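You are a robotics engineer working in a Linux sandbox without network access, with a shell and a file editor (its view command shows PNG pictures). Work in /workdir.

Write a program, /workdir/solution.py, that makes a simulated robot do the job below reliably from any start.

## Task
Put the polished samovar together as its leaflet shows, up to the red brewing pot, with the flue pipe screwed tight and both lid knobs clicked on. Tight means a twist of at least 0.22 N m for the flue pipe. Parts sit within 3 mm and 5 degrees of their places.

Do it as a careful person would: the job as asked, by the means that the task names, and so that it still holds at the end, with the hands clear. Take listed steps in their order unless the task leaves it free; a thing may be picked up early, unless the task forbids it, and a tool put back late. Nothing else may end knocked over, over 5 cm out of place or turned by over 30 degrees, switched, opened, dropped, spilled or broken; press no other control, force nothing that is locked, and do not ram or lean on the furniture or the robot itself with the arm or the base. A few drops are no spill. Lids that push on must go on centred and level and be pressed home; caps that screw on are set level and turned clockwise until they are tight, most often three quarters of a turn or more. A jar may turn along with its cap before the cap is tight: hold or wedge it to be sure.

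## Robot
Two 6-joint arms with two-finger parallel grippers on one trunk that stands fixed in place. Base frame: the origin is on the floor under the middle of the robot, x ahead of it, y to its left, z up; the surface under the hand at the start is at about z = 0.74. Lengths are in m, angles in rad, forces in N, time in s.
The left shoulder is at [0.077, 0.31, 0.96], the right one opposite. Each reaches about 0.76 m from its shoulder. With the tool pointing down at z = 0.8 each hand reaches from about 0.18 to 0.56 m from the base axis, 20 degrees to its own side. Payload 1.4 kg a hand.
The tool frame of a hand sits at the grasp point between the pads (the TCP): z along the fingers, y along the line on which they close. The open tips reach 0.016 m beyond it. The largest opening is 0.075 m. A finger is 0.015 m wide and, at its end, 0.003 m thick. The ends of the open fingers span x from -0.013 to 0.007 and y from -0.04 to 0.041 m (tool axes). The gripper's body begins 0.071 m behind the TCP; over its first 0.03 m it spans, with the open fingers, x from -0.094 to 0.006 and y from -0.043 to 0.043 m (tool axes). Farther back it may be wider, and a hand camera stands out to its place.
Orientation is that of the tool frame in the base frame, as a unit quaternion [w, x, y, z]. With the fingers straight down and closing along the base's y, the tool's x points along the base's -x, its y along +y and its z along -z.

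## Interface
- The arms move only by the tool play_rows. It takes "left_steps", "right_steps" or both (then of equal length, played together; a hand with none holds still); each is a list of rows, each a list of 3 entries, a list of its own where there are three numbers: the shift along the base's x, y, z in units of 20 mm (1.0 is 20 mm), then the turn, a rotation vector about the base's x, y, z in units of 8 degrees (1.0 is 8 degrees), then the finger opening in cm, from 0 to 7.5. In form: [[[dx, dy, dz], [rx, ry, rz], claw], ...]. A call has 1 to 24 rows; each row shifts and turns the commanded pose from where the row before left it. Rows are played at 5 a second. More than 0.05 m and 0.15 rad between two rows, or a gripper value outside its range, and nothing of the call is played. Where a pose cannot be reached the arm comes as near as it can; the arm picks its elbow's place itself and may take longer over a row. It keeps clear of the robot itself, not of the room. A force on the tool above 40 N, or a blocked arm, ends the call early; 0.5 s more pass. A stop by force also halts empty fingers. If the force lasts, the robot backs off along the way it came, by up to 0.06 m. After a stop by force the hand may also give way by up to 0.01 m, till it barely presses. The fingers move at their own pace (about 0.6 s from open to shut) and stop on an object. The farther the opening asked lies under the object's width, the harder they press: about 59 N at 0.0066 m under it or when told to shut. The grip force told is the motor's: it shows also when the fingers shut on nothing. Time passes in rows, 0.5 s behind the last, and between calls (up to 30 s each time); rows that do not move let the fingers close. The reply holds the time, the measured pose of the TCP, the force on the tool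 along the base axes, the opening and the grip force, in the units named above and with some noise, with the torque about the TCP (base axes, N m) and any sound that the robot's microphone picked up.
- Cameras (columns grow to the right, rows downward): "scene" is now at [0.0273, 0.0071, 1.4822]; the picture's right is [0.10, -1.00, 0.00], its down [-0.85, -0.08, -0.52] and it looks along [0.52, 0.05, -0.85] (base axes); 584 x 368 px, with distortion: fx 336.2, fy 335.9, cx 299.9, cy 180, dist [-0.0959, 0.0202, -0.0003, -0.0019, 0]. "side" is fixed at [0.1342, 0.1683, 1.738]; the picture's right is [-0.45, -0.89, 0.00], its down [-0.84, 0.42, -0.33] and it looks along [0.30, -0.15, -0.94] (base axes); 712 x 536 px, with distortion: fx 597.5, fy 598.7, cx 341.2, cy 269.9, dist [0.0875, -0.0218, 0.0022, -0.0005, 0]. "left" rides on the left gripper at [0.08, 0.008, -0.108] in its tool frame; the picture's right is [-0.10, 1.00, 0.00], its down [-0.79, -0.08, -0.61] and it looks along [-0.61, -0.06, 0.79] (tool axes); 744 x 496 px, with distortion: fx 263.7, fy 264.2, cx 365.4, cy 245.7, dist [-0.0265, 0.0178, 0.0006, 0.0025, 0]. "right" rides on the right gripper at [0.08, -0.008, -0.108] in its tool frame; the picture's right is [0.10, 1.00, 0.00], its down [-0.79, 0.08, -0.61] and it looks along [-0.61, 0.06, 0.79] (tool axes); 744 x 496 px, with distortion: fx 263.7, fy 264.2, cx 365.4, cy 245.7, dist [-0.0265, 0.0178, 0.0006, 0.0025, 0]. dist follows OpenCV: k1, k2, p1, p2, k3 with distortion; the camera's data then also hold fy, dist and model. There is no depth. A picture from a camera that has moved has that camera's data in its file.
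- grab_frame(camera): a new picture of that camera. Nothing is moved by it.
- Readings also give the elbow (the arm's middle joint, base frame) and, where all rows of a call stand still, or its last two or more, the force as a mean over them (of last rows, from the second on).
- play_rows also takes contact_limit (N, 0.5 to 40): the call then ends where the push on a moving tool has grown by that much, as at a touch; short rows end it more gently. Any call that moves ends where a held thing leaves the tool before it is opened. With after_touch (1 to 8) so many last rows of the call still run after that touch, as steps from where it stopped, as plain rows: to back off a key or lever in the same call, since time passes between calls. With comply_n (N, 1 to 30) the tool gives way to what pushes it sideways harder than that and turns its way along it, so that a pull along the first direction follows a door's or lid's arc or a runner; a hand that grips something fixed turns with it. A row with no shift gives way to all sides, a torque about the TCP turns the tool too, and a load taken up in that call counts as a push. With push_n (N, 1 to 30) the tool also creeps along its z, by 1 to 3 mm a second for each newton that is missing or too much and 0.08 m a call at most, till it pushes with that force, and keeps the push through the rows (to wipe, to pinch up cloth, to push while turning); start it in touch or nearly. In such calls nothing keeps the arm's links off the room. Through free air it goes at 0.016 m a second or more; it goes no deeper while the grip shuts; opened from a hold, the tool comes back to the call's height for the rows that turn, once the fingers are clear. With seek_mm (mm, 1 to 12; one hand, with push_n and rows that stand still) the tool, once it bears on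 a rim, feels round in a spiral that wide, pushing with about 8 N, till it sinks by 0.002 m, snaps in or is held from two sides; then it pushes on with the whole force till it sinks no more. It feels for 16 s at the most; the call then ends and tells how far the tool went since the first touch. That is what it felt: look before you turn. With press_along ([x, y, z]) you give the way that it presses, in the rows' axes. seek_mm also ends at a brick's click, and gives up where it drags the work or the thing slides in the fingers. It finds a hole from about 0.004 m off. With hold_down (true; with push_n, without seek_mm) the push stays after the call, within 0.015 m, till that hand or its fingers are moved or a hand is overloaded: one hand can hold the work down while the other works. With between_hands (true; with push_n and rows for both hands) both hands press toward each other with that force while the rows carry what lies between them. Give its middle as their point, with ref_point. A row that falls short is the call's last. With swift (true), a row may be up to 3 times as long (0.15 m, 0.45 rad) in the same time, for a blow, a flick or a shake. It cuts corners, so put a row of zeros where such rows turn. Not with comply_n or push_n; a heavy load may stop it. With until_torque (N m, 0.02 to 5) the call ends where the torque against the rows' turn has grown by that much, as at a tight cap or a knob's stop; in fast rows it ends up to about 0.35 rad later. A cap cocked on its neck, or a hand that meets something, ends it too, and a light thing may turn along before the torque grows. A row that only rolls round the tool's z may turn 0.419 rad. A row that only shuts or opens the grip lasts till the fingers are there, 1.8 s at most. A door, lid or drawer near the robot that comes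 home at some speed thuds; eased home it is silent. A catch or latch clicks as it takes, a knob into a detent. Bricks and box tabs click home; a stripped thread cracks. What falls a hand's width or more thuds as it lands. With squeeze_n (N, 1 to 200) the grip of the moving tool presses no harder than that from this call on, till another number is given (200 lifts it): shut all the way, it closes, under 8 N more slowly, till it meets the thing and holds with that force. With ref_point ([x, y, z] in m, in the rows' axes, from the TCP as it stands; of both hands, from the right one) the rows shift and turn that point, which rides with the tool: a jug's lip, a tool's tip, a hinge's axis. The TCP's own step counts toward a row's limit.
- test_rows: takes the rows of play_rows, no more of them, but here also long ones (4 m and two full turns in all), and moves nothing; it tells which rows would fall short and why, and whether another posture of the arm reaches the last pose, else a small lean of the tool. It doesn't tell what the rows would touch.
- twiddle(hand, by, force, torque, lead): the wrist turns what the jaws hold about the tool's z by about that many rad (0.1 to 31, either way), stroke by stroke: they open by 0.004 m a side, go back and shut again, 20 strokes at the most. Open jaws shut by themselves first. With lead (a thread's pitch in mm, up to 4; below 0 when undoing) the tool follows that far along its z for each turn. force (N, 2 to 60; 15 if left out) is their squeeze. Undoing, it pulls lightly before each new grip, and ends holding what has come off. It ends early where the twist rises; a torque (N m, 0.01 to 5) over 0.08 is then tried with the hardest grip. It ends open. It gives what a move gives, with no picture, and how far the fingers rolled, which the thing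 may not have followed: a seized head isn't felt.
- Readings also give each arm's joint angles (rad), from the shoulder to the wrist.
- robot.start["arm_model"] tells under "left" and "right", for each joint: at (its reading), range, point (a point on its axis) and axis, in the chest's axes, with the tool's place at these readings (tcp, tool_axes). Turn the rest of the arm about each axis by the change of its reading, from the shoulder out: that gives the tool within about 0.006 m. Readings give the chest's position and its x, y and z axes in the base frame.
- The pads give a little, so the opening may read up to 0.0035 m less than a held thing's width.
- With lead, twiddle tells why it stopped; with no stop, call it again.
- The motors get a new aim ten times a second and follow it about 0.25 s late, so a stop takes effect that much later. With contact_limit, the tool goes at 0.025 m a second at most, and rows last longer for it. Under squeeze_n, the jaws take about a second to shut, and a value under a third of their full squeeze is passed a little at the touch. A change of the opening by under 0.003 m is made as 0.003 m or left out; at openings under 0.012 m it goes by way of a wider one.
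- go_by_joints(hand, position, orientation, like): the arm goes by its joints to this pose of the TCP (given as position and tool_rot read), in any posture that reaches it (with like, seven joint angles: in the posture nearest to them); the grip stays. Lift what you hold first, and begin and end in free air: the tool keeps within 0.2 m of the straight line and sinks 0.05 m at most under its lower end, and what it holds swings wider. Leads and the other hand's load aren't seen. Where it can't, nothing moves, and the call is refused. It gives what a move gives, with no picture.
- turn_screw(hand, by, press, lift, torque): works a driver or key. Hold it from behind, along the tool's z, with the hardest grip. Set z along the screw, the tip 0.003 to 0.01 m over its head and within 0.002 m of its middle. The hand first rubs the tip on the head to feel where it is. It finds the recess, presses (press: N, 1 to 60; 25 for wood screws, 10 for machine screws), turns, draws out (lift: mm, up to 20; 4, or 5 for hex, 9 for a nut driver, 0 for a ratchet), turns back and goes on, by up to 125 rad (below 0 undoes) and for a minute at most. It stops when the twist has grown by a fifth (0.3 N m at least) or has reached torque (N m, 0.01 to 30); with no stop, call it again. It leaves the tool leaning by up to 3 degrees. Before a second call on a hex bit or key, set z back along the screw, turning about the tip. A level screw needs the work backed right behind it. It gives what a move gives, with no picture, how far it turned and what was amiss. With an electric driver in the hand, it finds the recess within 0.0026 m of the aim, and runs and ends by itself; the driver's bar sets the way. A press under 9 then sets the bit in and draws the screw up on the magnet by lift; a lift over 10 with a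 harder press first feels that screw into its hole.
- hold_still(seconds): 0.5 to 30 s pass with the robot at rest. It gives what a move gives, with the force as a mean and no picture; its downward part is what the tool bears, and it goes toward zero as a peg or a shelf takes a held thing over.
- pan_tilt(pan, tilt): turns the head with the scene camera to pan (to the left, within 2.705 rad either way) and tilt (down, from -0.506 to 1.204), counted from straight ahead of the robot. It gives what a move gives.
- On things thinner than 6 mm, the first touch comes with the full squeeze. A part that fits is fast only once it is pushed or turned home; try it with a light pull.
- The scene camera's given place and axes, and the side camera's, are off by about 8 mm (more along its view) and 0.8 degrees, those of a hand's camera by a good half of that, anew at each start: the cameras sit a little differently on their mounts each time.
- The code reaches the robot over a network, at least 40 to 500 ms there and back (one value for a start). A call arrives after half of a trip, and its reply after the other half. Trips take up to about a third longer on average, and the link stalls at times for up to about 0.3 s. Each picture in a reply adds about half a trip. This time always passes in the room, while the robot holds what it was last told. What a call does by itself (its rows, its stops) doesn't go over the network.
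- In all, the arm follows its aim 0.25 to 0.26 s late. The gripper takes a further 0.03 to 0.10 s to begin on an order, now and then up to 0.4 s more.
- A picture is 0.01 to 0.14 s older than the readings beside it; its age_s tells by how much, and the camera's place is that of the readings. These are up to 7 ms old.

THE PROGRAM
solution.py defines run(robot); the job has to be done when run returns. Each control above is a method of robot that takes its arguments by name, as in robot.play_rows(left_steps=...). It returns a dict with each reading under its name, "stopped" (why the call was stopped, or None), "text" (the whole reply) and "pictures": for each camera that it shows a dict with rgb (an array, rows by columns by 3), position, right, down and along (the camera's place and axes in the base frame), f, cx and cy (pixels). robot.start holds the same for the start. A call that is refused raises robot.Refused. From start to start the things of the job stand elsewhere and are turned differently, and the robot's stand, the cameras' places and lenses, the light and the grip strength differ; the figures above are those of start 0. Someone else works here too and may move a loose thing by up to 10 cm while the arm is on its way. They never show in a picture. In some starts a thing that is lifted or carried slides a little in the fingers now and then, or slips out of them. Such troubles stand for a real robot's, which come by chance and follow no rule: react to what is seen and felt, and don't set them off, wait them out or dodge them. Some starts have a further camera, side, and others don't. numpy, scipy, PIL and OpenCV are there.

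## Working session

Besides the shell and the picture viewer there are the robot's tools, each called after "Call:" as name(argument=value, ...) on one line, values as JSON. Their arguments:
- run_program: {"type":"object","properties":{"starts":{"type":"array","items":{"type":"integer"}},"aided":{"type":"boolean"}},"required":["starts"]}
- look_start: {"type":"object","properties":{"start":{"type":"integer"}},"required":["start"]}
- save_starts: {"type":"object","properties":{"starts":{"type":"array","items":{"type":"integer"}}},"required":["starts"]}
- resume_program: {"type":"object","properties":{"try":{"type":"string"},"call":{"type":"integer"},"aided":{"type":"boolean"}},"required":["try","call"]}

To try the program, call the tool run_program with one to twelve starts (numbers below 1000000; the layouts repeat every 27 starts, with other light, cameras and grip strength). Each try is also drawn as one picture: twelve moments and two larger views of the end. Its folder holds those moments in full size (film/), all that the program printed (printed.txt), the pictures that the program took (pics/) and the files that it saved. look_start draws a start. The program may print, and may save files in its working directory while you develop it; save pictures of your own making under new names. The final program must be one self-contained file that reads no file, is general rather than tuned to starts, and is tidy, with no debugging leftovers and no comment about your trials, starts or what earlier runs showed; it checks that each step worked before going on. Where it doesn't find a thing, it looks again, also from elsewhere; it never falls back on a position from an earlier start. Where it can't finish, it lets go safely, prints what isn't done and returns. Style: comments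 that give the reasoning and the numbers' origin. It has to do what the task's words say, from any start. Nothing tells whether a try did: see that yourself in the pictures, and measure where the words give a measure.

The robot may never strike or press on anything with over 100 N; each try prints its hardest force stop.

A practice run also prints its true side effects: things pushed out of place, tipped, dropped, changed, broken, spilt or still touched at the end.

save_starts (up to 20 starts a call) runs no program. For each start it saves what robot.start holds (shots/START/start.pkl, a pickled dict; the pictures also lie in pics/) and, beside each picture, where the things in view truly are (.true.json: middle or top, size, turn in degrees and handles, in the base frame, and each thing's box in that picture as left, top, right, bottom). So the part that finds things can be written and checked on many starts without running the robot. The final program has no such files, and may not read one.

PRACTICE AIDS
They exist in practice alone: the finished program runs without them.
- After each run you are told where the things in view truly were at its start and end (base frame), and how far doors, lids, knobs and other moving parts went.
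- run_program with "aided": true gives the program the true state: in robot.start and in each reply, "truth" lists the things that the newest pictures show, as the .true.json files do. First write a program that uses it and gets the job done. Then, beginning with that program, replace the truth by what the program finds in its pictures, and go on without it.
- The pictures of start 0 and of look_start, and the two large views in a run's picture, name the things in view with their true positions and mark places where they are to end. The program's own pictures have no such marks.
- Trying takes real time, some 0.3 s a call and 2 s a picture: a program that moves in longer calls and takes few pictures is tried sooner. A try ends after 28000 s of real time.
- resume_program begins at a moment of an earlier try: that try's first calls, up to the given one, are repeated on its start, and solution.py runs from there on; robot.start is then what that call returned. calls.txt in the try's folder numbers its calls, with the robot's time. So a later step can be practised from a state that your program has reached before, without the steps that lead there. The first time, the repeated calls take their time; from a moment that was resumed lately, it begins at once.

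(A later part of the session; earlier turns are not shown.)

```bash
cd /workdir && wc -l src/*.py exp/dev.py exp/e3.py && ls tools exp runs
```

```text
   115 src/a_math.py
   216 src/b_solid.py
   106 src/c_arm.py
   104 src/d_shapes.py
   200 src/e_picture.py
   287 src/f_world.py
   138 src/g_motion.py
   135 src/h_parts.py
   248 src/i_space.py
   132 src/j_a_search.py
   132 src/j_eyes.py
   212 src/k_work.py
    75 src/l_survey.py
   301 src/m_job.py
    84 exp/dev.py
    40 exp/e3.py
  2525 total
exp:
base.py
dev.py
e1.py
e2.py
e3.py
e4.py
e5.py
e6.py
logbot.py
models.py
params.json

runs:
002_start1
004_start0
005_start0
006_start0
007_start0
008_start0
009_start0
010_start0
010_start1
010_start2
011_start0
011_start2
012_start0
013_start1
013_start10
013_start11
013_start12
013_start13
013_start2
013_start4
013_start5
013_start6
013_start7
013_start8
013_start9
014_start1
015_start1
015_start10
015_start11
015_start12
015_start13
015_start2
015_start4
015_start5
015_start6
015_start7
015_start8
015_start9
016_start0
016_start1
016_start2
016_start4
016_start5
016_start6
017_start1
017_start10
017_start13
017_start4
017_start6
017_start9
018_start4
019_start4
020_start1
020_start4
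021_start0
021_start10
021_start11
021_start12
021_start13
021_start14
021_start2
021_start4
021_start5
021_start6
021_start7
021_start8
022_start7
023_start15
023_start16
023_start17
023_start5
023_start7
023_start8
024_start18

tools:
ba.py
ba2.py
dry.sh
fake.py
fs.py
lay.py
lg.sh
mk.py
mont.py
off.py
pres.py
pres.sh
pres2.py
snap.py
st.py
vis0.py
yaws.py
```

```bash
cd /workdir && cat src/a_math.py src/b_solid.py src/c_arm.py
```

```text
import collections
import contextlib
import dataclasses
import functools
import itertools

import cv2
import numpy as np
from scipy.spatial import ConvexHull, cKDTree
from scipy.spatial.transform import Rotation

MM = 1e-3
DEG = np.pi / 180
TABLE_Z = 0.74
EX, EY, EZ = np.eye(3)


# ----------------------------------------------------------------------------
# Poses (4 x 4 matrices) and small changes of them ([shift, rotation vector])
# ----------------------------------------------------------------------------

def rot_x(a):
    c, s = np.cos(a), np.sin(a)
    return np.array([[1, 0, 0], [0, c, -s], [0, s, c]])


def rot_y(a):
    c, s = np.cos(a), np.sin(a)
    return np.array([[c, 0, s], [0, 1, 0], [-s, 0, c]])


def rot_z(a):
    c, s = np.cos(a), np.sin(a)
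    return np.array([[c, -s, 0], [s, c, 0], [0, 0, 1]])


def rot_of(vector):
    return cv2.Rodrigues(np.array(vector, float))[0]


def vector_of(rot):
    return Rotation.from_matrix(rot).as_rotvec()


def pose(rot=np.eye(3), at=(0, 0, 0)):
    out = np.eye(4)
    out[:3, :3], out[:3, 3] = rot, at
    return out


def inverse(T):
    return pose(T[:3, :3].T, -T[:3, :3].T @ T[:3, 3])


def apply(T, points):
    return np.asarray(points) @ T[:3, :3].T + T[:3, 3]


def shifted(T, by):
    return pose(T[:3, :3], T[:3, 3] + by)


def nudged(T, change):
    """T after a small change given in T's own axes."""
    return T @ pose(rot_of(change[3:]), change[:3])


def change_between(A, B):
    """The change that `nudged` needs to get from A to B."""
    D = inverse(A) @ B
    return np.concatenate([D[:3, 3], vector_of(D[:3, :3])])


def skew(v):
    return np.array([[0, -v[2], v[1]], [v[2], 0, -v[0]], [-v[1], v[0], 0]])


def adjoint(T):
    """Expresses a small change of the frame T as a change of the frame it is given in."""
    out = np.zeros((6, 6))
    out[:3, :3] = out[3:, 3:] = T[:3, :3]
    out[:3, 3:] = skew(T[:3, 3]) @ T[:3, :3]
    return out


def length(v):
    return np.sqrt(np.square(v).sum(-1))


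def unit(v):
    v = np.asarray(v, float)
    return v / (length(v)[..., None] + 1e-12)


def angle_between(a, b):
    return np.arccos(np.clip(unit(a) @ unit(b), -1, 1))


def wrap(angle, period=2 * np.pi):
    return (angle + period / 2) % period - period / 2


def bearing(v):
    return np.arctan2(v[1], v[0])


def swing(a, b):
    """The shortest rotation that takes direction a to direction b."""
    return rot_of(unit(np.cross(a, b)) * angle_between(a, b))


def ramp(x, zero, one):
    return np.clip((x - zero) / (one - zero), 0, 1)


# ----------------------------------------------------------------------------
# Solids. One description serves for seeing (edges, rays) and for clearance.
# ----------------------------------------------------------------------------

ROOM, TABLE, BRASS, STEEL, TIN, BLACK, RED, WOOD, HAND, WHITE = range(10)
FAR = 9.0
CREASE = np.cos(38 * DEG)  # faces that meet more sharply than this show a line


class Lathe:
    """A turned solid. `profile` is its closed (r, z) outline in mm, anticlockwise.
    A third entry in a corner names another finish for the face that begins there."""

    def __init__(self, finish, profile, at=(0, 0, 0), axis=EZ):
        self.frame = pose(swing(EZ, np.add(axis, 1e-9 * EX)), np.array(at) * MM)
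        self.back = inverse(self.frame)
        self.corner = np.array([p[:2] for p in profile], float) * MM
        self.finish, self.finishes = finish, np.array([p[2] if len(p) > 2 else finish for p in profile])
        self.side = np.roll(self.corner, -1, 0) - self.corner
        self.normal = unit(self.side[:, ::-1] * [1, -1])
        self.real = self.corner[:, 0] * 2 + self.side[:, 0] > 1e-6  # not the axis itself
        mid = (self.corner[:, 1].min() + self.corner[:, 1].max()) / 2
        self.centre = apply(self.frame, mid * EZ)
        self.radius = length(self.corner - [0, mid]).max()

    def _spun(self, rz, turn):
        r, z = np.broadcast_to(rz, (len(turn), 2)).T
        return np.column_stack([r * np.cos(turn), r * np.sin(turn), z])

    def hit(self, eye, rays):
        """Distance along each ray to the solid, and the finish there."""
        o, d = apply(self.back, eye), rays @ self.frame[:3, :3]
        (r0, z0), (dr, dz) = self.corner[self.real].T, self.side[self.real].T
        flat = np.abs(dz) < 1e-6
        dd, od = np.square(d[:, :2]).sum(1)[:, None], (d[:, :2] @ o[:2])[:, None]
        oo, up = o[:2] @ o[:2], d[:, 2:] + 1e-12
        # A face is the cone r = k0 + k1 * t along the ray, or a flat ring.
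        slope = dr / np.where(flat, 1, dz)
        k0, k1 = r0 + slope * (o[2] - z0), slope * up
        a, b, c = dd - k1 * k1 + 1e-14, od - k0 * k1, oo - k0 * k0
        root = b * b - a * c
        t = (-b - np.sign(dz) * np.sqrt(np.abs(root))) / a  # the root at which the ray enters
        along = np.where(root > 0, (o[2] + t * up - z0) / np.where(flat, 1, dz), -1)
        t[:, flat] = level = (z0[flat] - o[2]) / up
        along[:, flat] = (np.sqrt(np.abs(oo + level * (2 * od + level * dd))) - r0[flat]) / dr[flat]
        t[(along < 0) | (along > 1) | (t < 0)] = FAR
        return t.min(1), self.finishes[self.real][t.argmin(1)]

    def distance(self, points):
        """Signed distance, negative inside."""
        p = apply(self.back, points)
        (r0, z0), (dr, dz) = self.corner[self.real].T, self.side[self.real].T
        r, z = np.hypot(p[:, 0], p[:, 1])[:, None] - r0, p[:, 2:] - z0
        s = np.clip((r * dr + z * dz) / (dr * dr + dz * dz), 0, 1)
        crossed = ((z >= 0) != (z >= dz)) & (r < dr * z / (dz + 1e-12))
        return np.hypot(r - s * dr, z - s * dz).min(1) * (1 - 2 * (crossed.sum(1) % 2))

    def edges(self, eye, spacing):
        """Points and directions of the outlines and creases that face the eye."""
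        o = apply(self.back, eye)
        reach, toward = np.hypot(o[0], o[1]) + 1e-9, bearing(o)
        # A face is turned to the eye where nr * reach * cos(turn - toward) > bound.
        nr = self.normal[:, 0]
        bound = ((self.corner - [0, o[2]]) * self.normal).sum(1)
        points, ways = [np.zeros((0, 3))], [np.zeros((0, 3))]
        for i, corner in enumerate(self.corner):
            if corner[0] > 0:
                turn = np.linspace(0, 2 * np.pi, int(2 * np.pi * corner[0] / spacing) + 3, False)
                ahead = reach * np.cos(turn - toward)
                this, last = nr[i] * ahead > bound[i], nr[i - 1] * ahead > bound[i - 1]
                shows = (self.normal[i] @ self.normal[i - 1] < CREASE
                         or self.finishes[i] != self.finishes[i - 1])
                convex = self.normal[i - 1] @ self.side[i] < 0
                turn = turn[(this != last) & convex | this & last & shows]
                points.append(self._spun(corner, turn))
                ways.append(self._spun((1, 0), turn + np.pi / 2))
            if self.real[i] and abs(bound[i]) < abs(nr[i]) * reach:
                count = int(length(self.side[i]) / spacing + 0.5)
                steps = (np.arange(count)[:, None] + 0.5) / max(count, 1)
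                for sign in (-1, 1):
                    turn = np.full(count, toward + sign * np.arccos(bound[i] / (nr[i] * reach)))
                    points.append(self._spun(corner + steps * self.side[i], turn))
                    ways.append(self._spun(unit(self.side[i]), turn))
        return apply(self.frame, np.vstack(points)), np.vstack(ways) @ self.frame[:3, :3].T

    def surface(self, spacing):
        rings = [corner + s * side
                 for corner, side in zip(self.corner[self.real], self.side[self.real])
                 for s in np.linspace(0, 1, int(length(side) / spacing) + 1, False)]
        return apply(self.frame, np.vstack([
            self._spun(ring, np.linspace(0, 2 * np.pi, int(2 * np.pi * ring[0] / spacing) + 4, False))
            for ring in rings]))


class Hull:
    """The convex solid round some corners, given in mm."""

    def __init__(self, finish, corners):
        self.finish = finish
        corners = np.array(corners, float) * MM
        hull = ConvexHull(corners)
        planes = hull.equations
        self.planes = planes[np.unique(planes.round(6), axis=0, return_index=True)[1]]
        self.triangles = corners[hull.simplices]
        seams = [(i, j, *np.delete(hull.simplices[i], k))
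                 for i, row in enumerate(hull.neighbors) for k, j in enumerate(row)
                 if i < j and planes[i, :3] @ planes[j, :3] < 0.99999]
        one, other, start, end = np.array(seams).T
        self.one, self.other = planes[one], planes[other]
        self.start, self.side = corners[start], corners[end] - corners[start]
        self.centre = (corners.min(0) + corners.max(0)) / 2
        self.radius = length(corners - self.centre).max()

    def hit(self, eye, rays):
        rate = rays @ self.planes[:, :3].T + 1e-12
        t = -(self.planes @ np.append(eye, 1)) / rate
        enter, leave = np.where(rate < 0, t, -FAR).max(1), np.where(rate > 0, t, FAR).min(1)
        return np.where((enter < leave) & (enter > 0), enter, FAR), np.full(len(rays), self.finish)

    def distance(self, points):
        return np.maximum((points @ self.planes[:, :3].T + self.planes[:, 3]).max(1),
                          length(points - self.centre) - self.radius)

    def edges(self, eye, spacing):
        one, other = self.one @ np.append(eye, 1) > 0, self.other @ np.append(eye, 1) > 0
        sharp = (self.one * self.other)[:, :3].sum(1) < CREASE
        counts = (length(self.side) / spacing + 0.5).astype(int) * ((one != other) | one & sharp)
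        seam = np.repeat(np.arange(len(counts)), counts)
        steps = (np.arange(len(seam)) - (counts.cumsum() - counts)[seam] + 0.5) / counts[seam]
        return self.start[seam] + steps[:, None] * self.side[seam], unit(self.side[seam])

    def surface(self, spacing):
        points = []
        for corners in self.triangles:
            n = int(length(corners - np.roll(corners, 1, 0)).max() / spacing) + 1
            shares = [(i, j, n - i - j) for i in range(n + 1) for j in range(n + 1 - i)]
            points.append(np.array(shares) / n @ corners)
        return np.vstack(points)


def box(finish, xs, ys, zs):
    return Hull(finish, list(itertools.product(xs, ys, zs)))


def rod(finish, start, end, radius, end_radius=None):
    way = np.subtract(end, start)
    return Lathe(finish, [(0, 0), (radius, 0), (end_radius or radius, length(way)), (0, length(way))],
                 start, unit(way))


class Shape:
    """A rigid body made of solids. The `rough` ones only hide and obstruct: their edges are not used."""

    def __init__(self, *exact, rough=()):
        self.exact = exact
        self.solids = solids = (*exact, *rough)
        self.centre = max(solids, key=lambda s: s.radius).centre
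        self.radius = max(length(s.centre - self.centre) + s.radius for s in solids)

    def skin(self):
        return thinned(np.vstack([s.surface(min(5 * MM, s.radius / 2) + s.radius / 50)
                                  for s in self.solids]), 3 * MM)

    def coarse_skin(self):
        return thinned(self.skin, max(self.radius / 6, 4 * MM))

    def hit(self, eye, rays):
        t, finish = np.full(len(rays), FAR), np.full(len(rays), ROOM)
        for solid in self.solids:
            near = passing(eye, rays, solid.centre, solid.radius)
            if len(near):
                here, what = solid.hit(eye, rays[near])
                first = here < t[near]
                t[near[first]], finish[near[first]] = here[first], what[first]
        return t, finish

    def distance(self, points, within):
        """Signed distance of each point, exact only where it is under `within`."""
        out = np.full(len(points), FAR)
        for solid in self.solids:
            near = np.flatnonzero(length(points - solid.centre) < solid.radius + within)
            if len(near):
                out[near] = np.minimum(out[near], solid.distance(points[near]))
        return out

    def edges(self, eye, spacing):
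        points, ways = zip(*(s.edges(eye, spacing) for s in self.exact))
        return np.vstack(points), np.vstack(ways)


def thinned(points, cell):
    return points[np.unique(np.floor(points / cell + 0.25).astype(int), axis=0, return_index=True)[1]]


def passing(eye, rays, centre, radius):
    """Indices of the (unit) rays that meet a sphere."""
    gap = np.square(centre - eye).sum() - radius ** 2
    return np.flatnonzero(rays @ (centre - eye) > (np.sqrt(gap) if gap > 0 else -FAR))


def cast(eye, rays, placed):
    """First hit of each ray among (shape, pose) pairs: distance, finish, index of the pair."""
    t = np.clip((TABLE_Z - 2 * MM - eye[2]) / np.minimum(rays[:, 2], -1e-6), 0, FAR)
    finish, owner = np.where(t < 1.2, TABLE, ROOM), np.full(len(rays), -1)
    t[:] = FAR
    for k, (shape, T) in enumerate(placed):
        near = passing(eye, rays, apply(T, shape.centre), shape.radius)
        if len(near):
            here, what = shape.hit(apply(inverse(T), eye), rays[near] @ T[:3, :3])
            first = here < t[near]
            t[near[first]], finish[near[first]], owner[near[first]] = here[first], what[first], k
    return t, finish, owner


# ----------------------------------------------------------------------------
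# The arms' geometry (from robot.start["arm_model"], with all joints at zero)
# ----------------------------------------------------------------------------

SIDES = {"left": 1, "right": -1}
UPPER_ARM, FOREARM, WRIST = 0.264, np.array([-0.06, 0, 0.245]), 0.074
TOOL = np.array([0.044, 0, 0.1663])  # from where the last two axes cross to the TCP
LINKS = [0.02 * EX, UPPER_ARM * EZ, FOREARM, WRIST * EZ, 0 * EZ, TOOL]
JOINTS = [(rot_z, 2), (rot_y, 1), (rot_y, 1), (rot_y, 1), (rot_x, 0), (rot_z, 2)]
# The first joint is kept to the front, the second off the trunk, and the elbow short of
# straight (0.24), where it would flip.
JOINT_LOW = np.array([-1.75, -0.75, 0.50, -1.536, -1.536, -2.059])
JOINT_HIGH = np.array([1.75, 1.62, 2.75, 1.536, 1.536, 2.059])
DOWN = np.diag([-1.0, 1.0, -1.0])


def shoulder(side):
    return np.array([0.06, 0.3 * SIDES[side], 0.96])


def joints_read(side, reply):
    """The six moving joints, with the same signs for both arms."""
    j, s = reply[side + "_joint angles"], -SIDES[side]
    return np.array([s * j[0], j[1], j[3], j[4], s * (j[5] - np.pi / 2), s * j[6]])


def chain(side, q):
    """The frames behind the six joints, then the tool's."""
    rot, at, frames = np.eye(3), shoulder(side), []
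    for (turn, _), angle, link in zip(JOINTS, q, LINKS):
        rot = rot @ turn(angle)
        frames.append(pose(rot, at))
        at = at + rot @ link
    return frames + [pose(rot, at)]


def forward(side, q):
    return chain(side, q)[-1]


def jacobian(frames):
    """Change of the tool, in its own axes, for each rad of each joint."""
    axes = np.array([T[:3, k] for T, (_, k) in zip(frames, JOINTS)])
    levers = frames[-1][:3, 3] - np.array(frames)[:-1, :3, 3]
    rot = frames[-1][:3, :3]
    return np.hstack([np.cross(axes, levers) @ rot, axes @ rot]).T


def joints_for(side, T):
    """The elbow-up posture that puts the tool at T; out of range where there is none."""
    x, y, z = T[:3, 3] - T[:3, :3] @ TOOL - shoulder(side)
    heading = np.arctan2(y, x)
    rot = rot_z(-heading) @ T[:3, :3]
    pitch = (np.arctan2(rot[0, 2], rot[2, 2]) + 1) % (2 * np.pi) - 1
    out, up = np.hypot(x, y) - 0.02 - WRIST * np.sin(pitch), z - WRIST * np.cos(pitch)
    fore = np.hypot(FOREARM[0], FOREARM[2])
    cos = (out * out + up * up - UPPER_ARM ** 2 - fore ** 2) / (2 * UPPER_ARM * fore)
    bend = np.arccos(max(cos, -1)) if cos < 1 else 1 - cos
    lift = np.arctan2(out, up) - np.arctan2(fore * np.sin(bend), UPPER_ARM + fore * np.cos(bend))
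    elbow = bend - np.arctan2(FOREARM[0], FOREARM[2])
    return np.array([heading, lift, elbow, pitch - lift - elbow,
                     np.arctan2(-rot[1, 2], np.hypot(rot[1, 0], rot[1, 1])),
                     np.arctan2(rot[1, 0], rot[1, 1])])


def slack(q):
    """How far the nearest joint is from the end of its range, or the elbow from folding the hand onto the upper arm."""
    return min((q - JOINT_LOW).min(), (JOINT_HIGH - q).min(), 2.8 - q[2] - q[3] / 2)


def gravity_torques(frames, load):
    """N m on each joint from rough link masses, and from `load` kg at the TCP."""
    at = np.array(frames)[:, :3, 3]
    weights = [(1, 1.2, (at[1] + at[2]) / 2), (2, 1.0, (at[2] + at[3]) / 2), (3, 0.8, at[4]),
               (5, 0.9, apply(frames[6], [-0.044, 0, -0.11])), (5, load, at[6])]
    torques = np.zeros(6)
    for link, kg, centre in weights:
        for j in range(1, link + 1):
            axis, lever = frames[j][:3, JOINTS[j][1]], centre - at[j]
            torques[j] += 9.81 * kg * (lever[0] * axis[1] - lever[1] * axis[0])
    return torques


def _finger(sign):
    """A finger in the tool's frame (mm), with its pad at y = 0; measured in the hand cameras."""
    def level(z, front, back, inner, outer):
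        return [(x, sign * y, z) for x in (front, back) for y in (inner, outer)]
    tip, bend, root = (level(15.4, 6.4, -5, 0, 3), level(-6.2, 6.4, -23.4, 0.2, 6.3),
                       level(-40, 7.2, -55.3, 2.8, 17.7))
    base = [Hull(HAND, level(-39, 8, -56, 2, 19) + level(-52, 9, -94, 2, 24) + level(-62, 9, -94, 2, 24))]
    slide = box(HAND, (-14, 9), (-48, 24), (-71, -55)) if sign > 0 else box(HAND, (-94, -74), (-24, 48), (-71, -55))
    return Shape(Hull(HAND, tip + bend), Hull(HAND, bend + root), rough=base + [slide])


FINGERS = {sign: _finger(sign) for sign in (-1, 1)}
PALM = Shape(rough=[box(HAND, (-95, 7), (-50, 50), (-87, -64)), rod(HAND, (-44, 0, -87), (-44, 0, -186), 30),
                    box(HAND, (-92, -72), (-22, 22), (-105, -87))])
CAMERA_STALK = Shape(rough=[rod(HAND, (-16, 0, -116), (72, 0, -116), 12), box(HAND, (70, 104), (-22, 22), (-134, -99))])
# The links in their joints' frames, as (joint, from, to, radius) in mm.
LIMBS = [(0, (0, 0, -60), (20, 0, 0), 55), (1, (0, 0, 0), (0, 0, 264), 50), (2, (0, 0, 0), (-60, 0, 60), 50),
         (2, (-60, 0, 60), (-60, 0, 245), 40), (3, (0, 0, -10), (0, 0, 45), 48), (3, (-80, 0, 74), (-35, 0, 74), 38)]
LIMB_SHAPES = [(j, Shape(rough=[rod(HAND, a - 0.6 * r * unit(np.subtract(b, a)),
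                                    b + 0.6 * r * unit(np.subtract(b, a)), r)])) for j, a, b, r in LIMBS]
TRUNK = Shape(rough=[box(HAND, (-80, 166), (-415, 415), (740, 895)), rod(HAND, (-40, 0, 895), (-40, 0, 1400), 45)])
```

```bash
cd /workdir && cat src/d_shapes.py src/e_picture.py
```

```text
# ----------------------------------------------------------------------------
# The parts' shapes (mm), as measured in close views of the hand cameras. Each
# stands on z = 0 and is turned as the leaflet's view from above shows it.
# ----------------------------------------------------------------------------

def tube(finish, knots):
    """Rods through (x, y, z, radius) knots."""
    return [rod(finish, a[:3], b[:3], a[3], b[3]) for a, b in zip(knots, knots[1:])]


def foot_shape():
    plate = [(0, 9), (56, 9), (60, 10.9), (60, 14.8), (42.2, 19.9), (28.3, 26.7), (29, 28.5), (29, 30), (22, 30),
             (22, 38.1), (20.1, 40.1), (4.7, 40.1, STEEL), (4.7, 71, STEEL), (3.7, 72, STEEL), (0, 72)]
    pad = [(0, 0), (5.8, 0), (8.4, 3), (8.4, 10), (0, 10)]
    return Shape(Lathe(BRASS, plate), *(Lathe(BLACK, pad, 46.2 * rot_z(k * np.pi / 3) @ EX) for k in range(6)))


def ring_shape():
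    return Shape(Lathe(BRASS, [(23.4, 0), (27, 0), (27, 24), (23.4, 24), (22.8, 22), (22.8, 2)]))


def urn_shape():
    outside = [(6, 7), (28.5, 7), (29.5, 0), (33, 0), (33, 7.6), (48.4, 12.9), (54.7, 21.6), (58.5, 39.7),
               (58.5, 100.8), (59.2, 101), (59.2, 109), (60, 110), (60, 112)]
    inside = [(r, z, TIN) for r, z in ((56.4, 112), (56.2, 42), (51, 25), (44, 16), (30, 11))] + [(6, 11, BLACK)]
    hook = ([(53.5, 71.8), (77.4, 81.5), (77.4, 97.8), (53.5, 97.8)],
            list(itertools.product((77.4, 84.7), (81.5, 87))), list(itertools.product((84.7, 91), (81.5, 97.8))))
    hooks = [Hull(BRASS, [(sx * x, sy * y, z) for x, z in piece for y in (19.7, 22.3)])
             for piece in hook for sx in (-1, 1) for sy in (-1, 1)]
    barrel = [(0, 21.8), (7.4, 21.8), (9.4, 23.8), (9.4, 46.2), (6.3, 46.2), (5.8, 44.7), (5.8, 25), (0, 25)]
    spout = [(0, -93, 33.5, 3.6), (0, -102.5, 33.5, 3.6), (0, -108.4, 28.6, 3.6), (0, -111.2, 17.3, 3.6)]
    return Shape(Lathe(BRASS, outside + inside), *hooks, Lathe(BRASS, barrel, (0, -86, 0)),
                 rod(BRASS, (0, -56, 33.5), (0, -79, 33.5), 5.1), *tube(BRASS, spout))


def pipe_shape():
    return Shape(Lathe(STEEL, [(0, 20, BLACK), (5, 20, BLACK), (5, 0), (17, 0), (17, 134), (16, 136),
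                               (14.4, 136, BLACK), (14.4, 30, BLACK), (0, 30)]))


def handle_shape():
    """Unlike the others it lies along z, with its middle at 0."""
    half = [(8.5, 7.1), (7.9, 13), (5.7, 18.2)]
    return Shape(Lathe(BLACK, [(0, -27, BRASS), (2.8, -27, BRASS), (2.8, -18.2), *((r, -z) for r, z in half[::-1]),
                               *half, (2.8, 18.2, BRASS), (2.8, 27, BRASS), (0, 27)]))


def key_shape():
    stem = [(0, 0), (3.8, 0), (4.8, 1), (4.8, 19), (8.5, 19), (8.5, 20.7), (4, 23.2), (0, 23.2)]
    loop = [(2.3, -2.4), (7.2, -2.4), (7.2, 2.4), (2.3, 2.4)]
    return Shape(box(BRASS, (-4.1, 4.1), (-2.4, 2.4), (22, 43)), Lathe(BRASS, stem),
                 *(Lathe(BRASS, loop, (x, 0, z), EY) for x, z in ((-8.4, 36.9), (8.4, 36.9), (0, 47.8))))


def lid_shape():
    plate = [(18.4, 9.3), (49, 4), (49, 0), (53, 0), (53, 6), (60, 6), (60, 8.3), (40, 11.6), (22, 16), (22, 26), (18.4, 26)]
    pin = [(0, 9), (6.4, 9), (6.4, 13), (2.6, 13), (2.6, 20.5), (1.9, 21.5), (0, 21.5)]
    return Shape(Lathe(BRASS, plate), Lathe(BRASS, pin, (-44, 0, 0)), Lathe(BRASS, pin, (44, 0, 0)))


def knob_shape():
    return Shape(Lathe(BLACK, [(0, 0), (6.4, 0), (8.6, 7), (8.9, 13), (8.2, 16.5), (4.5, 18.8), (0, 19)]))


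def crown_shape():
    return Shape(Lathe(BRASS, [(18.3, 0), (22.9, 0), (22.9, 16.5), (29.4, 19.2), (30, 29), (28.3, 29), (27, 22), (17.7, 22)]))


def pot_shape():
    outside = [(0, 0), (25, 0), (25, 8.2), (30.9, 15), (33.9, 23), (35.2, 31), (33.3, 40), (29.7, 48), (22, 54.9), (22, 58)]
    inside = [(r, z, TIN) for r, z in ((19, 58), (19, 52), (32, 36), (30, 18), (20, 4), (0, 4))]
    spout = [(-33, 0, 23.6, 7.4), (-45.3, 0, 30.6, 5.4), (-50.4, 0, 46.1, 4.1), (-57.8, 0, 53.6, 3.4)]
    bow = [(x, 0, z, 3.6) for x, z in ((29, 45.5), (44.8, 49.5), (53.9, 45.3), (56.3, 35.3), (53, 27.7), (45.8, 24), (32, 20.6))]
    return Shape(Lathe(RED, outside + inside), *tube(RED, spout), *tube(RED, bow))


def cap_shape():
    return Shape(Lathe(RED, [(0, 0), (16.5, 0), (16.5, 7), (23, 7), (23, 8.4), (13, 13), (4.8, 14.7), (6.3, 18),
                             (7.3, 22), (7.5, 26), (4.4, 28.5), (0, 29)]))


def holder_shape():
    """The handles lie in its forks, at x = 0 and x = 60."""
    fork = ((-11.9, -3.7, 23.6), (-3.7, 3.7, 13.6), (3.7, 11.9, 23.6))
    return Shape(box(WOOD, (-92, 92), (-32, 32), (0, 4.5)), box(WOOD, (-87.6, -48.2), (-19.8, 19.8), (4.5, 26)),
                 *(box(WOOD, (x + a, x + b), (sy * 19.7, sy * 23.4), (4.5, top))
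                   for a, b, top in fork for x in (0, 60) for sy in (-1, 1)))


def leaflet_shape():
    """A board that faces -x and leans back by 28 degrees. Its most colourful drawings serve as marks."""
    def on_board(right, up, out):
        return rot_y(28 * DEG) @ [-out, -right, up]

    def drawing(finish, right, up, half_width, half_height):
        return Hull(finish, [on_board(right + half_width * np.cos(a), up + half_height * np.sin(a), out)
                             for a in np.arange(10) * np.pi / 5 for out in (0, 0.3 + 0.3 * (finish == RED))])
    brass = [(-151, 216, 40, 22), (-50, 233, 14, 12), (50, 227, 14, 14), (-50, 156, 15, 9), (151, 146, 15, 13),
             (49, 43, 17, 27), (151, 61, 24, 24)]
    red = [(49, 80, 10, 10), (151, 61, 14, 14), (-52, 54, 12, 9), (-52, 23, 20, 12), (-152, 68, 7, 7)]
    board = Hull(WHITE, [on_board(*corner) for corner in itertools.product((-210, 210), (3, 302), (0, -5))])
    return Shape(*(drawing(BRASS, *mark) for mark in brass), *(drawing(RED, *mark) for mark in red), rough=[board])


# ----------------------------------------------------------------------------
# Pictures, and fitting a shape's edges to them
# ----------------------------------------------------------------------------

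# Mean and spread of each finish in (log brightness, yellowness, redness), with the table top as white.
LOOKS, LOOKS_SPREAD = np.array([
    [(-0.3, 0.03, 0.03), (0.45, 0.07, 0.07)],  # room
    [(-0.1, 0, 0), (0.22, 0.02, 0.02)],  # table
    [(-0.35, 0.46, 0.22), (0.5, 0.1, 0.12)],  # brass
    [(-0.6, -0.035, -0.02), (0.42, 0.035, 0.03)],  # steel
    [(-1.15, 0.05, 0.04), (0.45, 0.06, 0.06)],  # tin
    [(-1.25, 0.03, 0.06), (0.35, 0.06, 0.06)],  # black
    [(-0.75, 0.02, 0.68), (0.45, 0.06, 0.25)],  # red
    [(-0.4, 0.2, 0.2), (0.3, 0.04, 0.05)],  # wood
    [(-1.2, -0.02, 0), (0.4, 0.06, 0.06)],  # hand
    [(0, 0.02, 0.01), (0.25, 0.04, 0.04)],  # white
]).transpose(1, 0, 2)


class Picture:
    def __init__(self, data, camera=None):
        self.camera = camera
        self.rgb = rgb = data["rgb"].astype(np.float32)
        self.size = np.array(rgb.shape[1::-1])
        self.focal = np.array([data["f"], data.get("fy", data["f"])])
        self.middle = np.array([data["cx"], data["cy"]])
        self.dist = np.array(data.get("dist", np.zeros(5)), float)
        axes = np.column_stack([data["right"], data["down"], data["along"]])
        self.told = pose(Rotation.from_matrix(axes).as_matrix(), data["position"])
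        r, g, b = np.moveaxis(cv2.GaussianBlur(rgb, (0, 0), 0.55) / self._white(), -1, 0)
        grey = 0.3 * r + 0.59 * g + 0.11 * b
        self.plain = np.dstack([grey, g - b, r - g])
        self.looks = np.dstack([np.log(grey + 0.03), (g - b) / (grey + 0.1), (r - g) / (grey + 0.1)])

    def _white(self):
        """The commonest pale colour where the table should be."""
        pixels = self.grid(8)
        rays = self.rays(pixels) @ self.told[:3, :3].T
        spots = on_level(self.told[:3, 3], rays, TABLE_Z)
        colours = self.rgb[pixels[:, 1], pixels[:, 0]]
        pale = (colours.min(1) > np.maximum(0.65 * colours.max(1), 70)) & (colours.max(1) < 250)
        table = pale & (np.abs(spots[:, :2] - [0.48, 0.2]) < [0.25, 0.55]).all(1)
        colours = colours[table if table.sum() > 150 else pale if pale.any() else slice(None)]
        level = colours.sum(1)
        return np.median(colours[level >= np.median(level)], 0) + 1

    def likeness(self):
        """An image for each finish, 0 to 1: how well it explains a pixel, against the finish that does so best."""
        def odds(mean, sigma):
            off = np.square(cv2.transform(self.looks, np.column_stack([np.diag(1 / sigma), -mean / sigma])))
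            return np.square(np.square(5 / (5 + cv2.transform(off, np.ones((1, 3)))))) / float(sigma.prod())

        images = np.array(list(map(odds, LOOKS, LOOKS_SPREAD)))
        for finish in (BRASS, RED, BLACK):  # the colour of thin parts is blurred with the table's
            images[finish] += 0.4 * odds(LOOKS[[finish, TABLE]].mean(0), LOOKS_SPREAD[[finish, TABLE]].mean(0))
        # Black parts are glossy, and may look like anything dark and grey.
        images[BLACK] = np.max([images[BLACK], images[HAND], images[STEEL] * ramp(self.looks[..., 0], -0.4, -0.8)], 0)
        return images / images.max(0)

    def grid(self, step):
        return np.mgrid[0:self.size[1]:step, 0:self.size[0]:step].reshape(2, -1).T[:, ::-1]

    def project(self, points):
        """Pixels of points given in the camera's frame."""
        xy = np.clip(points[..., :2] / np.maximum(points[..., 2:], 1e-3), -2, 2)
        x, y, r2 = xy[..., 0], xy[..., 1], np.square(xy).sum(-1)
        k1, k2, p1, p2, k3 = self.dist
        bent = np.stack([2 * p1 * x * y + p2 * (r2 + 2 * x * x),
                         p1 * (r2 + 2 * y * y) + 2 * p2 * x * y], -1)
        return (xy * (1 + r2 * (k1 + r2 * (k2 + r2 * k3)))[..., None] + bent) * self.focal + self.middle

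    def rays(self, pixels):
        ideal = (np.asarray(pixels, float).reshape(-1, 1, 2) - self.middle) / self.focal
        xy = cv2.undistortPoints(ideal, np.eye(3), self.dist)[:, 0]
        return unit(np.column_stack([xy, np.ones(len(xy))]))

    def holds(self, pixels, border=0):
        return ((pixels >= border) & (pixels <= self.size - 1 - border)).all(-1)


def on_level(eye, rays, z):
    return eye + rays * ((z - eye[2]) / np.minimum(rays[:, 2:], -1e-6))


def sampled(image, pixels):
    """Interpolated values of an image at an (n, m, 2) array of pixels."""
    return cv2.remap(image, pixels.astype(np.float32), None, cv2.INTER_LINEAR,
                     borderMode=cv2.BORDER_REPLICATE)


class Patch:
    """The pixels that the first `count` of the `placed` shapes should cover, and a band round them
    that should look different."""

    def __init__(self, picture, camera, placed, count):
        skin = np.vstack([apply(inverse(camera) @ T, shape.coarse_skin) for shape, T in placed[:count]])
        corners = np.clip(picture.project(skin), 0, picture.size)
        # The grid does not depend on how a shape is turned, so that turns can be compared closely.
        shape, T = placed[0]
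        across = shape.radius * picture.focal[0] / length(apply(inverse(camera) @ T, shape.centre))
        stride = max(round(across / (12 + 150 * shape.radius)), 1)
        (x0, y0), (x1, y1) = corners.min(0) // stride - 3, corners.max(0) // stride + 5
        grid = np.mgrid[x0:x1, y0:y1] * stride
        pixels = grid.reshape(2, -1).T
        _, finish, owner = cast(camera[:3, 3], picture.rays(pixels) @ camera[:3, :3].T, placed)
        own = (owner >= 0) & (owner < count) & (finish != WHITE) & picture.holds(pixels)
        self.area = own.sum() * stride ** 2
        main = shape.exact[0].finish
        inner, outer = (cv2.dilate(own.reshape(grid.shape[1:]).astype(np.uint8), np.ones((k, k))).ravel() for k in (3, 7))
        keep = own | (outer > inner) & (finish != main) & picture.holds(pixels)
        self.pixels, self.finish = pixels[keep], np.where(own, finish, main)[keep]
        self.own = own[keep]

    def scores(self, likeness, unexplained, shifts):
        """How well the patch matches at each shift; 1 at best."""
        x, y = np.clip((self.pixels[:, None] + shifts).round().astype(int), 0, np.subtract(unexplained.shape[::-1], 1)).T
        return (likeness[self.finish, y, x] * np.where(self.own, unexplained[y, x], -0.6)).sum(1) / (self.own.sum() + 1e-9)


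class Outline:
    """The edge points that the first of the `placed` shapes should show in a picture."""

    def __init__(self, picture, camera, placed):
        shape, T = placed[0]
        seen_as = inverse(camera) @ T
        pixel = length(apply(seen_as, shape.centre)) / picture.focal[0]
        self.spacing = np.clip(shape.radius / pixel / 20, 1.5, 3.5)
        local, ways = shape.edges(inverse(seen_as)[:3, 3], self.spacing * pixel)
        points = apply(seen_as, local)
        keep = picture.holds(picture.project(points), 4) & (points[:, 2] > 0.02)
        local, points, ways = local[keep], points[keep], ways[keep] @ seen_as[:3, :3].T
        pixels, depth = picture.project(points), length(points)
        slope = np.stack([picture.project(points + 1e-5 * e) - pixels for e in np.eye(3)], -1) / 1e-5
        normals = unit(np.einsum("nij,nj->ni", slope, ways)[:, ::-1] * [1, -1])
        rate = np.einsum("ni,nij->nj", normals, slope)  # px along the normal for each m of shift

        # Rays through the point and to either side tell whether it shows, and between what.
        aside = 1.3 * rate / (np.square(rate).sum(1, keepdims=True) + 1)
        rays = unit(np.vstack([points, points - aside, points + aside])) @ camera[:3, :3].T
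        t, finish, owner = (a.reshape(3, -1) for a in cast(camera[:3, 3], rays, placed))
        own = owner[1:] == 0
        covered = (t[0] < depth - 1.2 * MM) | (~own & (t[1:] < depth - 2 * MM)).any(0)
        keep = ~covered & own.any(0)

        self.local, self.pixels, self.normals = local[keep], pixels[keep], normals[keep]
        self.finish = finish[1:, keep]
        self.outward = np.sign(t[2] - t[1])[keep] * (np.abs(t[2] - t[1]) > 3 * MM)[keep]
        rate = rate[keep] @ seen_as[:3, :3]
        self.jacobian = np.hstack([rate, np.cross(self.local, rate)])
        # The mix of the three looks that tells the two sides apart best, scaled to give 1.
        step = LOOKS[self.finish[1]] - LOOKS[self.finish[0]]
        mix = step / np.square(LOOKS_SPREAD[self.finish]).sum(0)
        power = (mix * step).sum(1)
        self.signed = power > 2.5
        self.mix = self.signed[:, None] * mix / (power[:, None] + 1e-9)

    def evidence(self, step, pick=slice(None)):
        """0 to 1: how much a step in the looks is that of the expected edge, and that of any edge."""
        expected = ramp(np.einsum("nmi,ni->nm", step, self.mix[pick]), 0.1, 0.55)
        return expected, ramp(length(step * [1, 2.5, 2.5]), 0.025, 0.14) * np.where(self.signed[pick, None], 0.3, 1)

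    def best_shift(self, picture, spread):
        """The shift in pixels that lays the outline best on the picture; `spread` is its covariance."""
        reach = np.clip(3.5 * np.sqrt(np.diag(spread)), 3, 60)
        stride = np.clip(reach.max() / 20, 1, 2)
        shifts = np.mgrid[-reach[0]:reach[0]:stride, -reach[1]:reach[1]:stride].reshape(2, -1).T
        pick = slice(None, None, len(self.pixels) // 150 + 1)
        pixels, aside = self.pixels[pick, None] + shifts, 2 * self.normals[pick, None]
        found = np.maximum(*self.evidence(sampled(picture.looks, pixels + aside) - sampled(picture.looks, pixels - aside), pick))
        score = np.average(found, 0, np.where(self.signed[pick], 1, 0.3))
        odd = np.einsum("ni,ij,nj->n", shifts, np.linalg.inv(spread + np.eye(2)), shifts)
        return shifts[np.argmax(score - 0.01 * odd)]

    def candidates(self, picture, reach):
        """Offsets along each normal at which the picture has a fitting edge, and their weights."""
        offsets = np.arange(-int(2 * reach) - 4, int(2 * reach) + 5) / 2
        line = self.pixels[:, None] + offsets[:, None] * self.normals[:, None]
        across = self.normals[:, None, ::-1] * [1, -1]
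        plain, looks = (sum(sampled(image, line + k * across) for k in (-1, 0, 1)) / 3
                        for image in (picture.plain, picture.looks))
        # Colour is blurred over some pixels and brightness is not: the one picks, the other places.
        steep = length((plain[:, 2:] - plain[:, :-2]) * [1, 0.8, 0.6])
        left, mid, right = steep[:, 2:-4], steep[:, 3:-3], steep[:, 4:-2]
        wide = self.evidence(looks[:, 8:] - looks[:, :-8])[0]
        narrow = self.evidence(looks[:, 6:-2] - looks[:, 2:-6])[1]
        weight = np.maximum(wide, narrow) * mid / (mid + 0.01 + 0.035 * plain[:, 4:-4, 0])
        weight *= (mid > left) & (mid >= right)
        exact = offsets[4:-4] + np.clip(0.25 * (right - left) / (2 * mid - left - right + 1e-9), -1, 1)
        best = np.argsort(-weight / (1 + (exact / reach) ** 2), 1)[:, :4]
        return np.take_along_axis(exact, best, 1), np.take_along_axis(weight, best, 1)


def matched(offsets, weights, expected, blur):
    """Each point's likely edge offset, and how sure the match is, at a tolerance of `blur` px."""
    near = weights * np.exp(-0.5 * np.square((offsets - expected[:, None]) / blur))
    total = near.sum(1)
    return (near * offsets).sum(1) / (total + 1e-12), total / (total + 0.15)
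```

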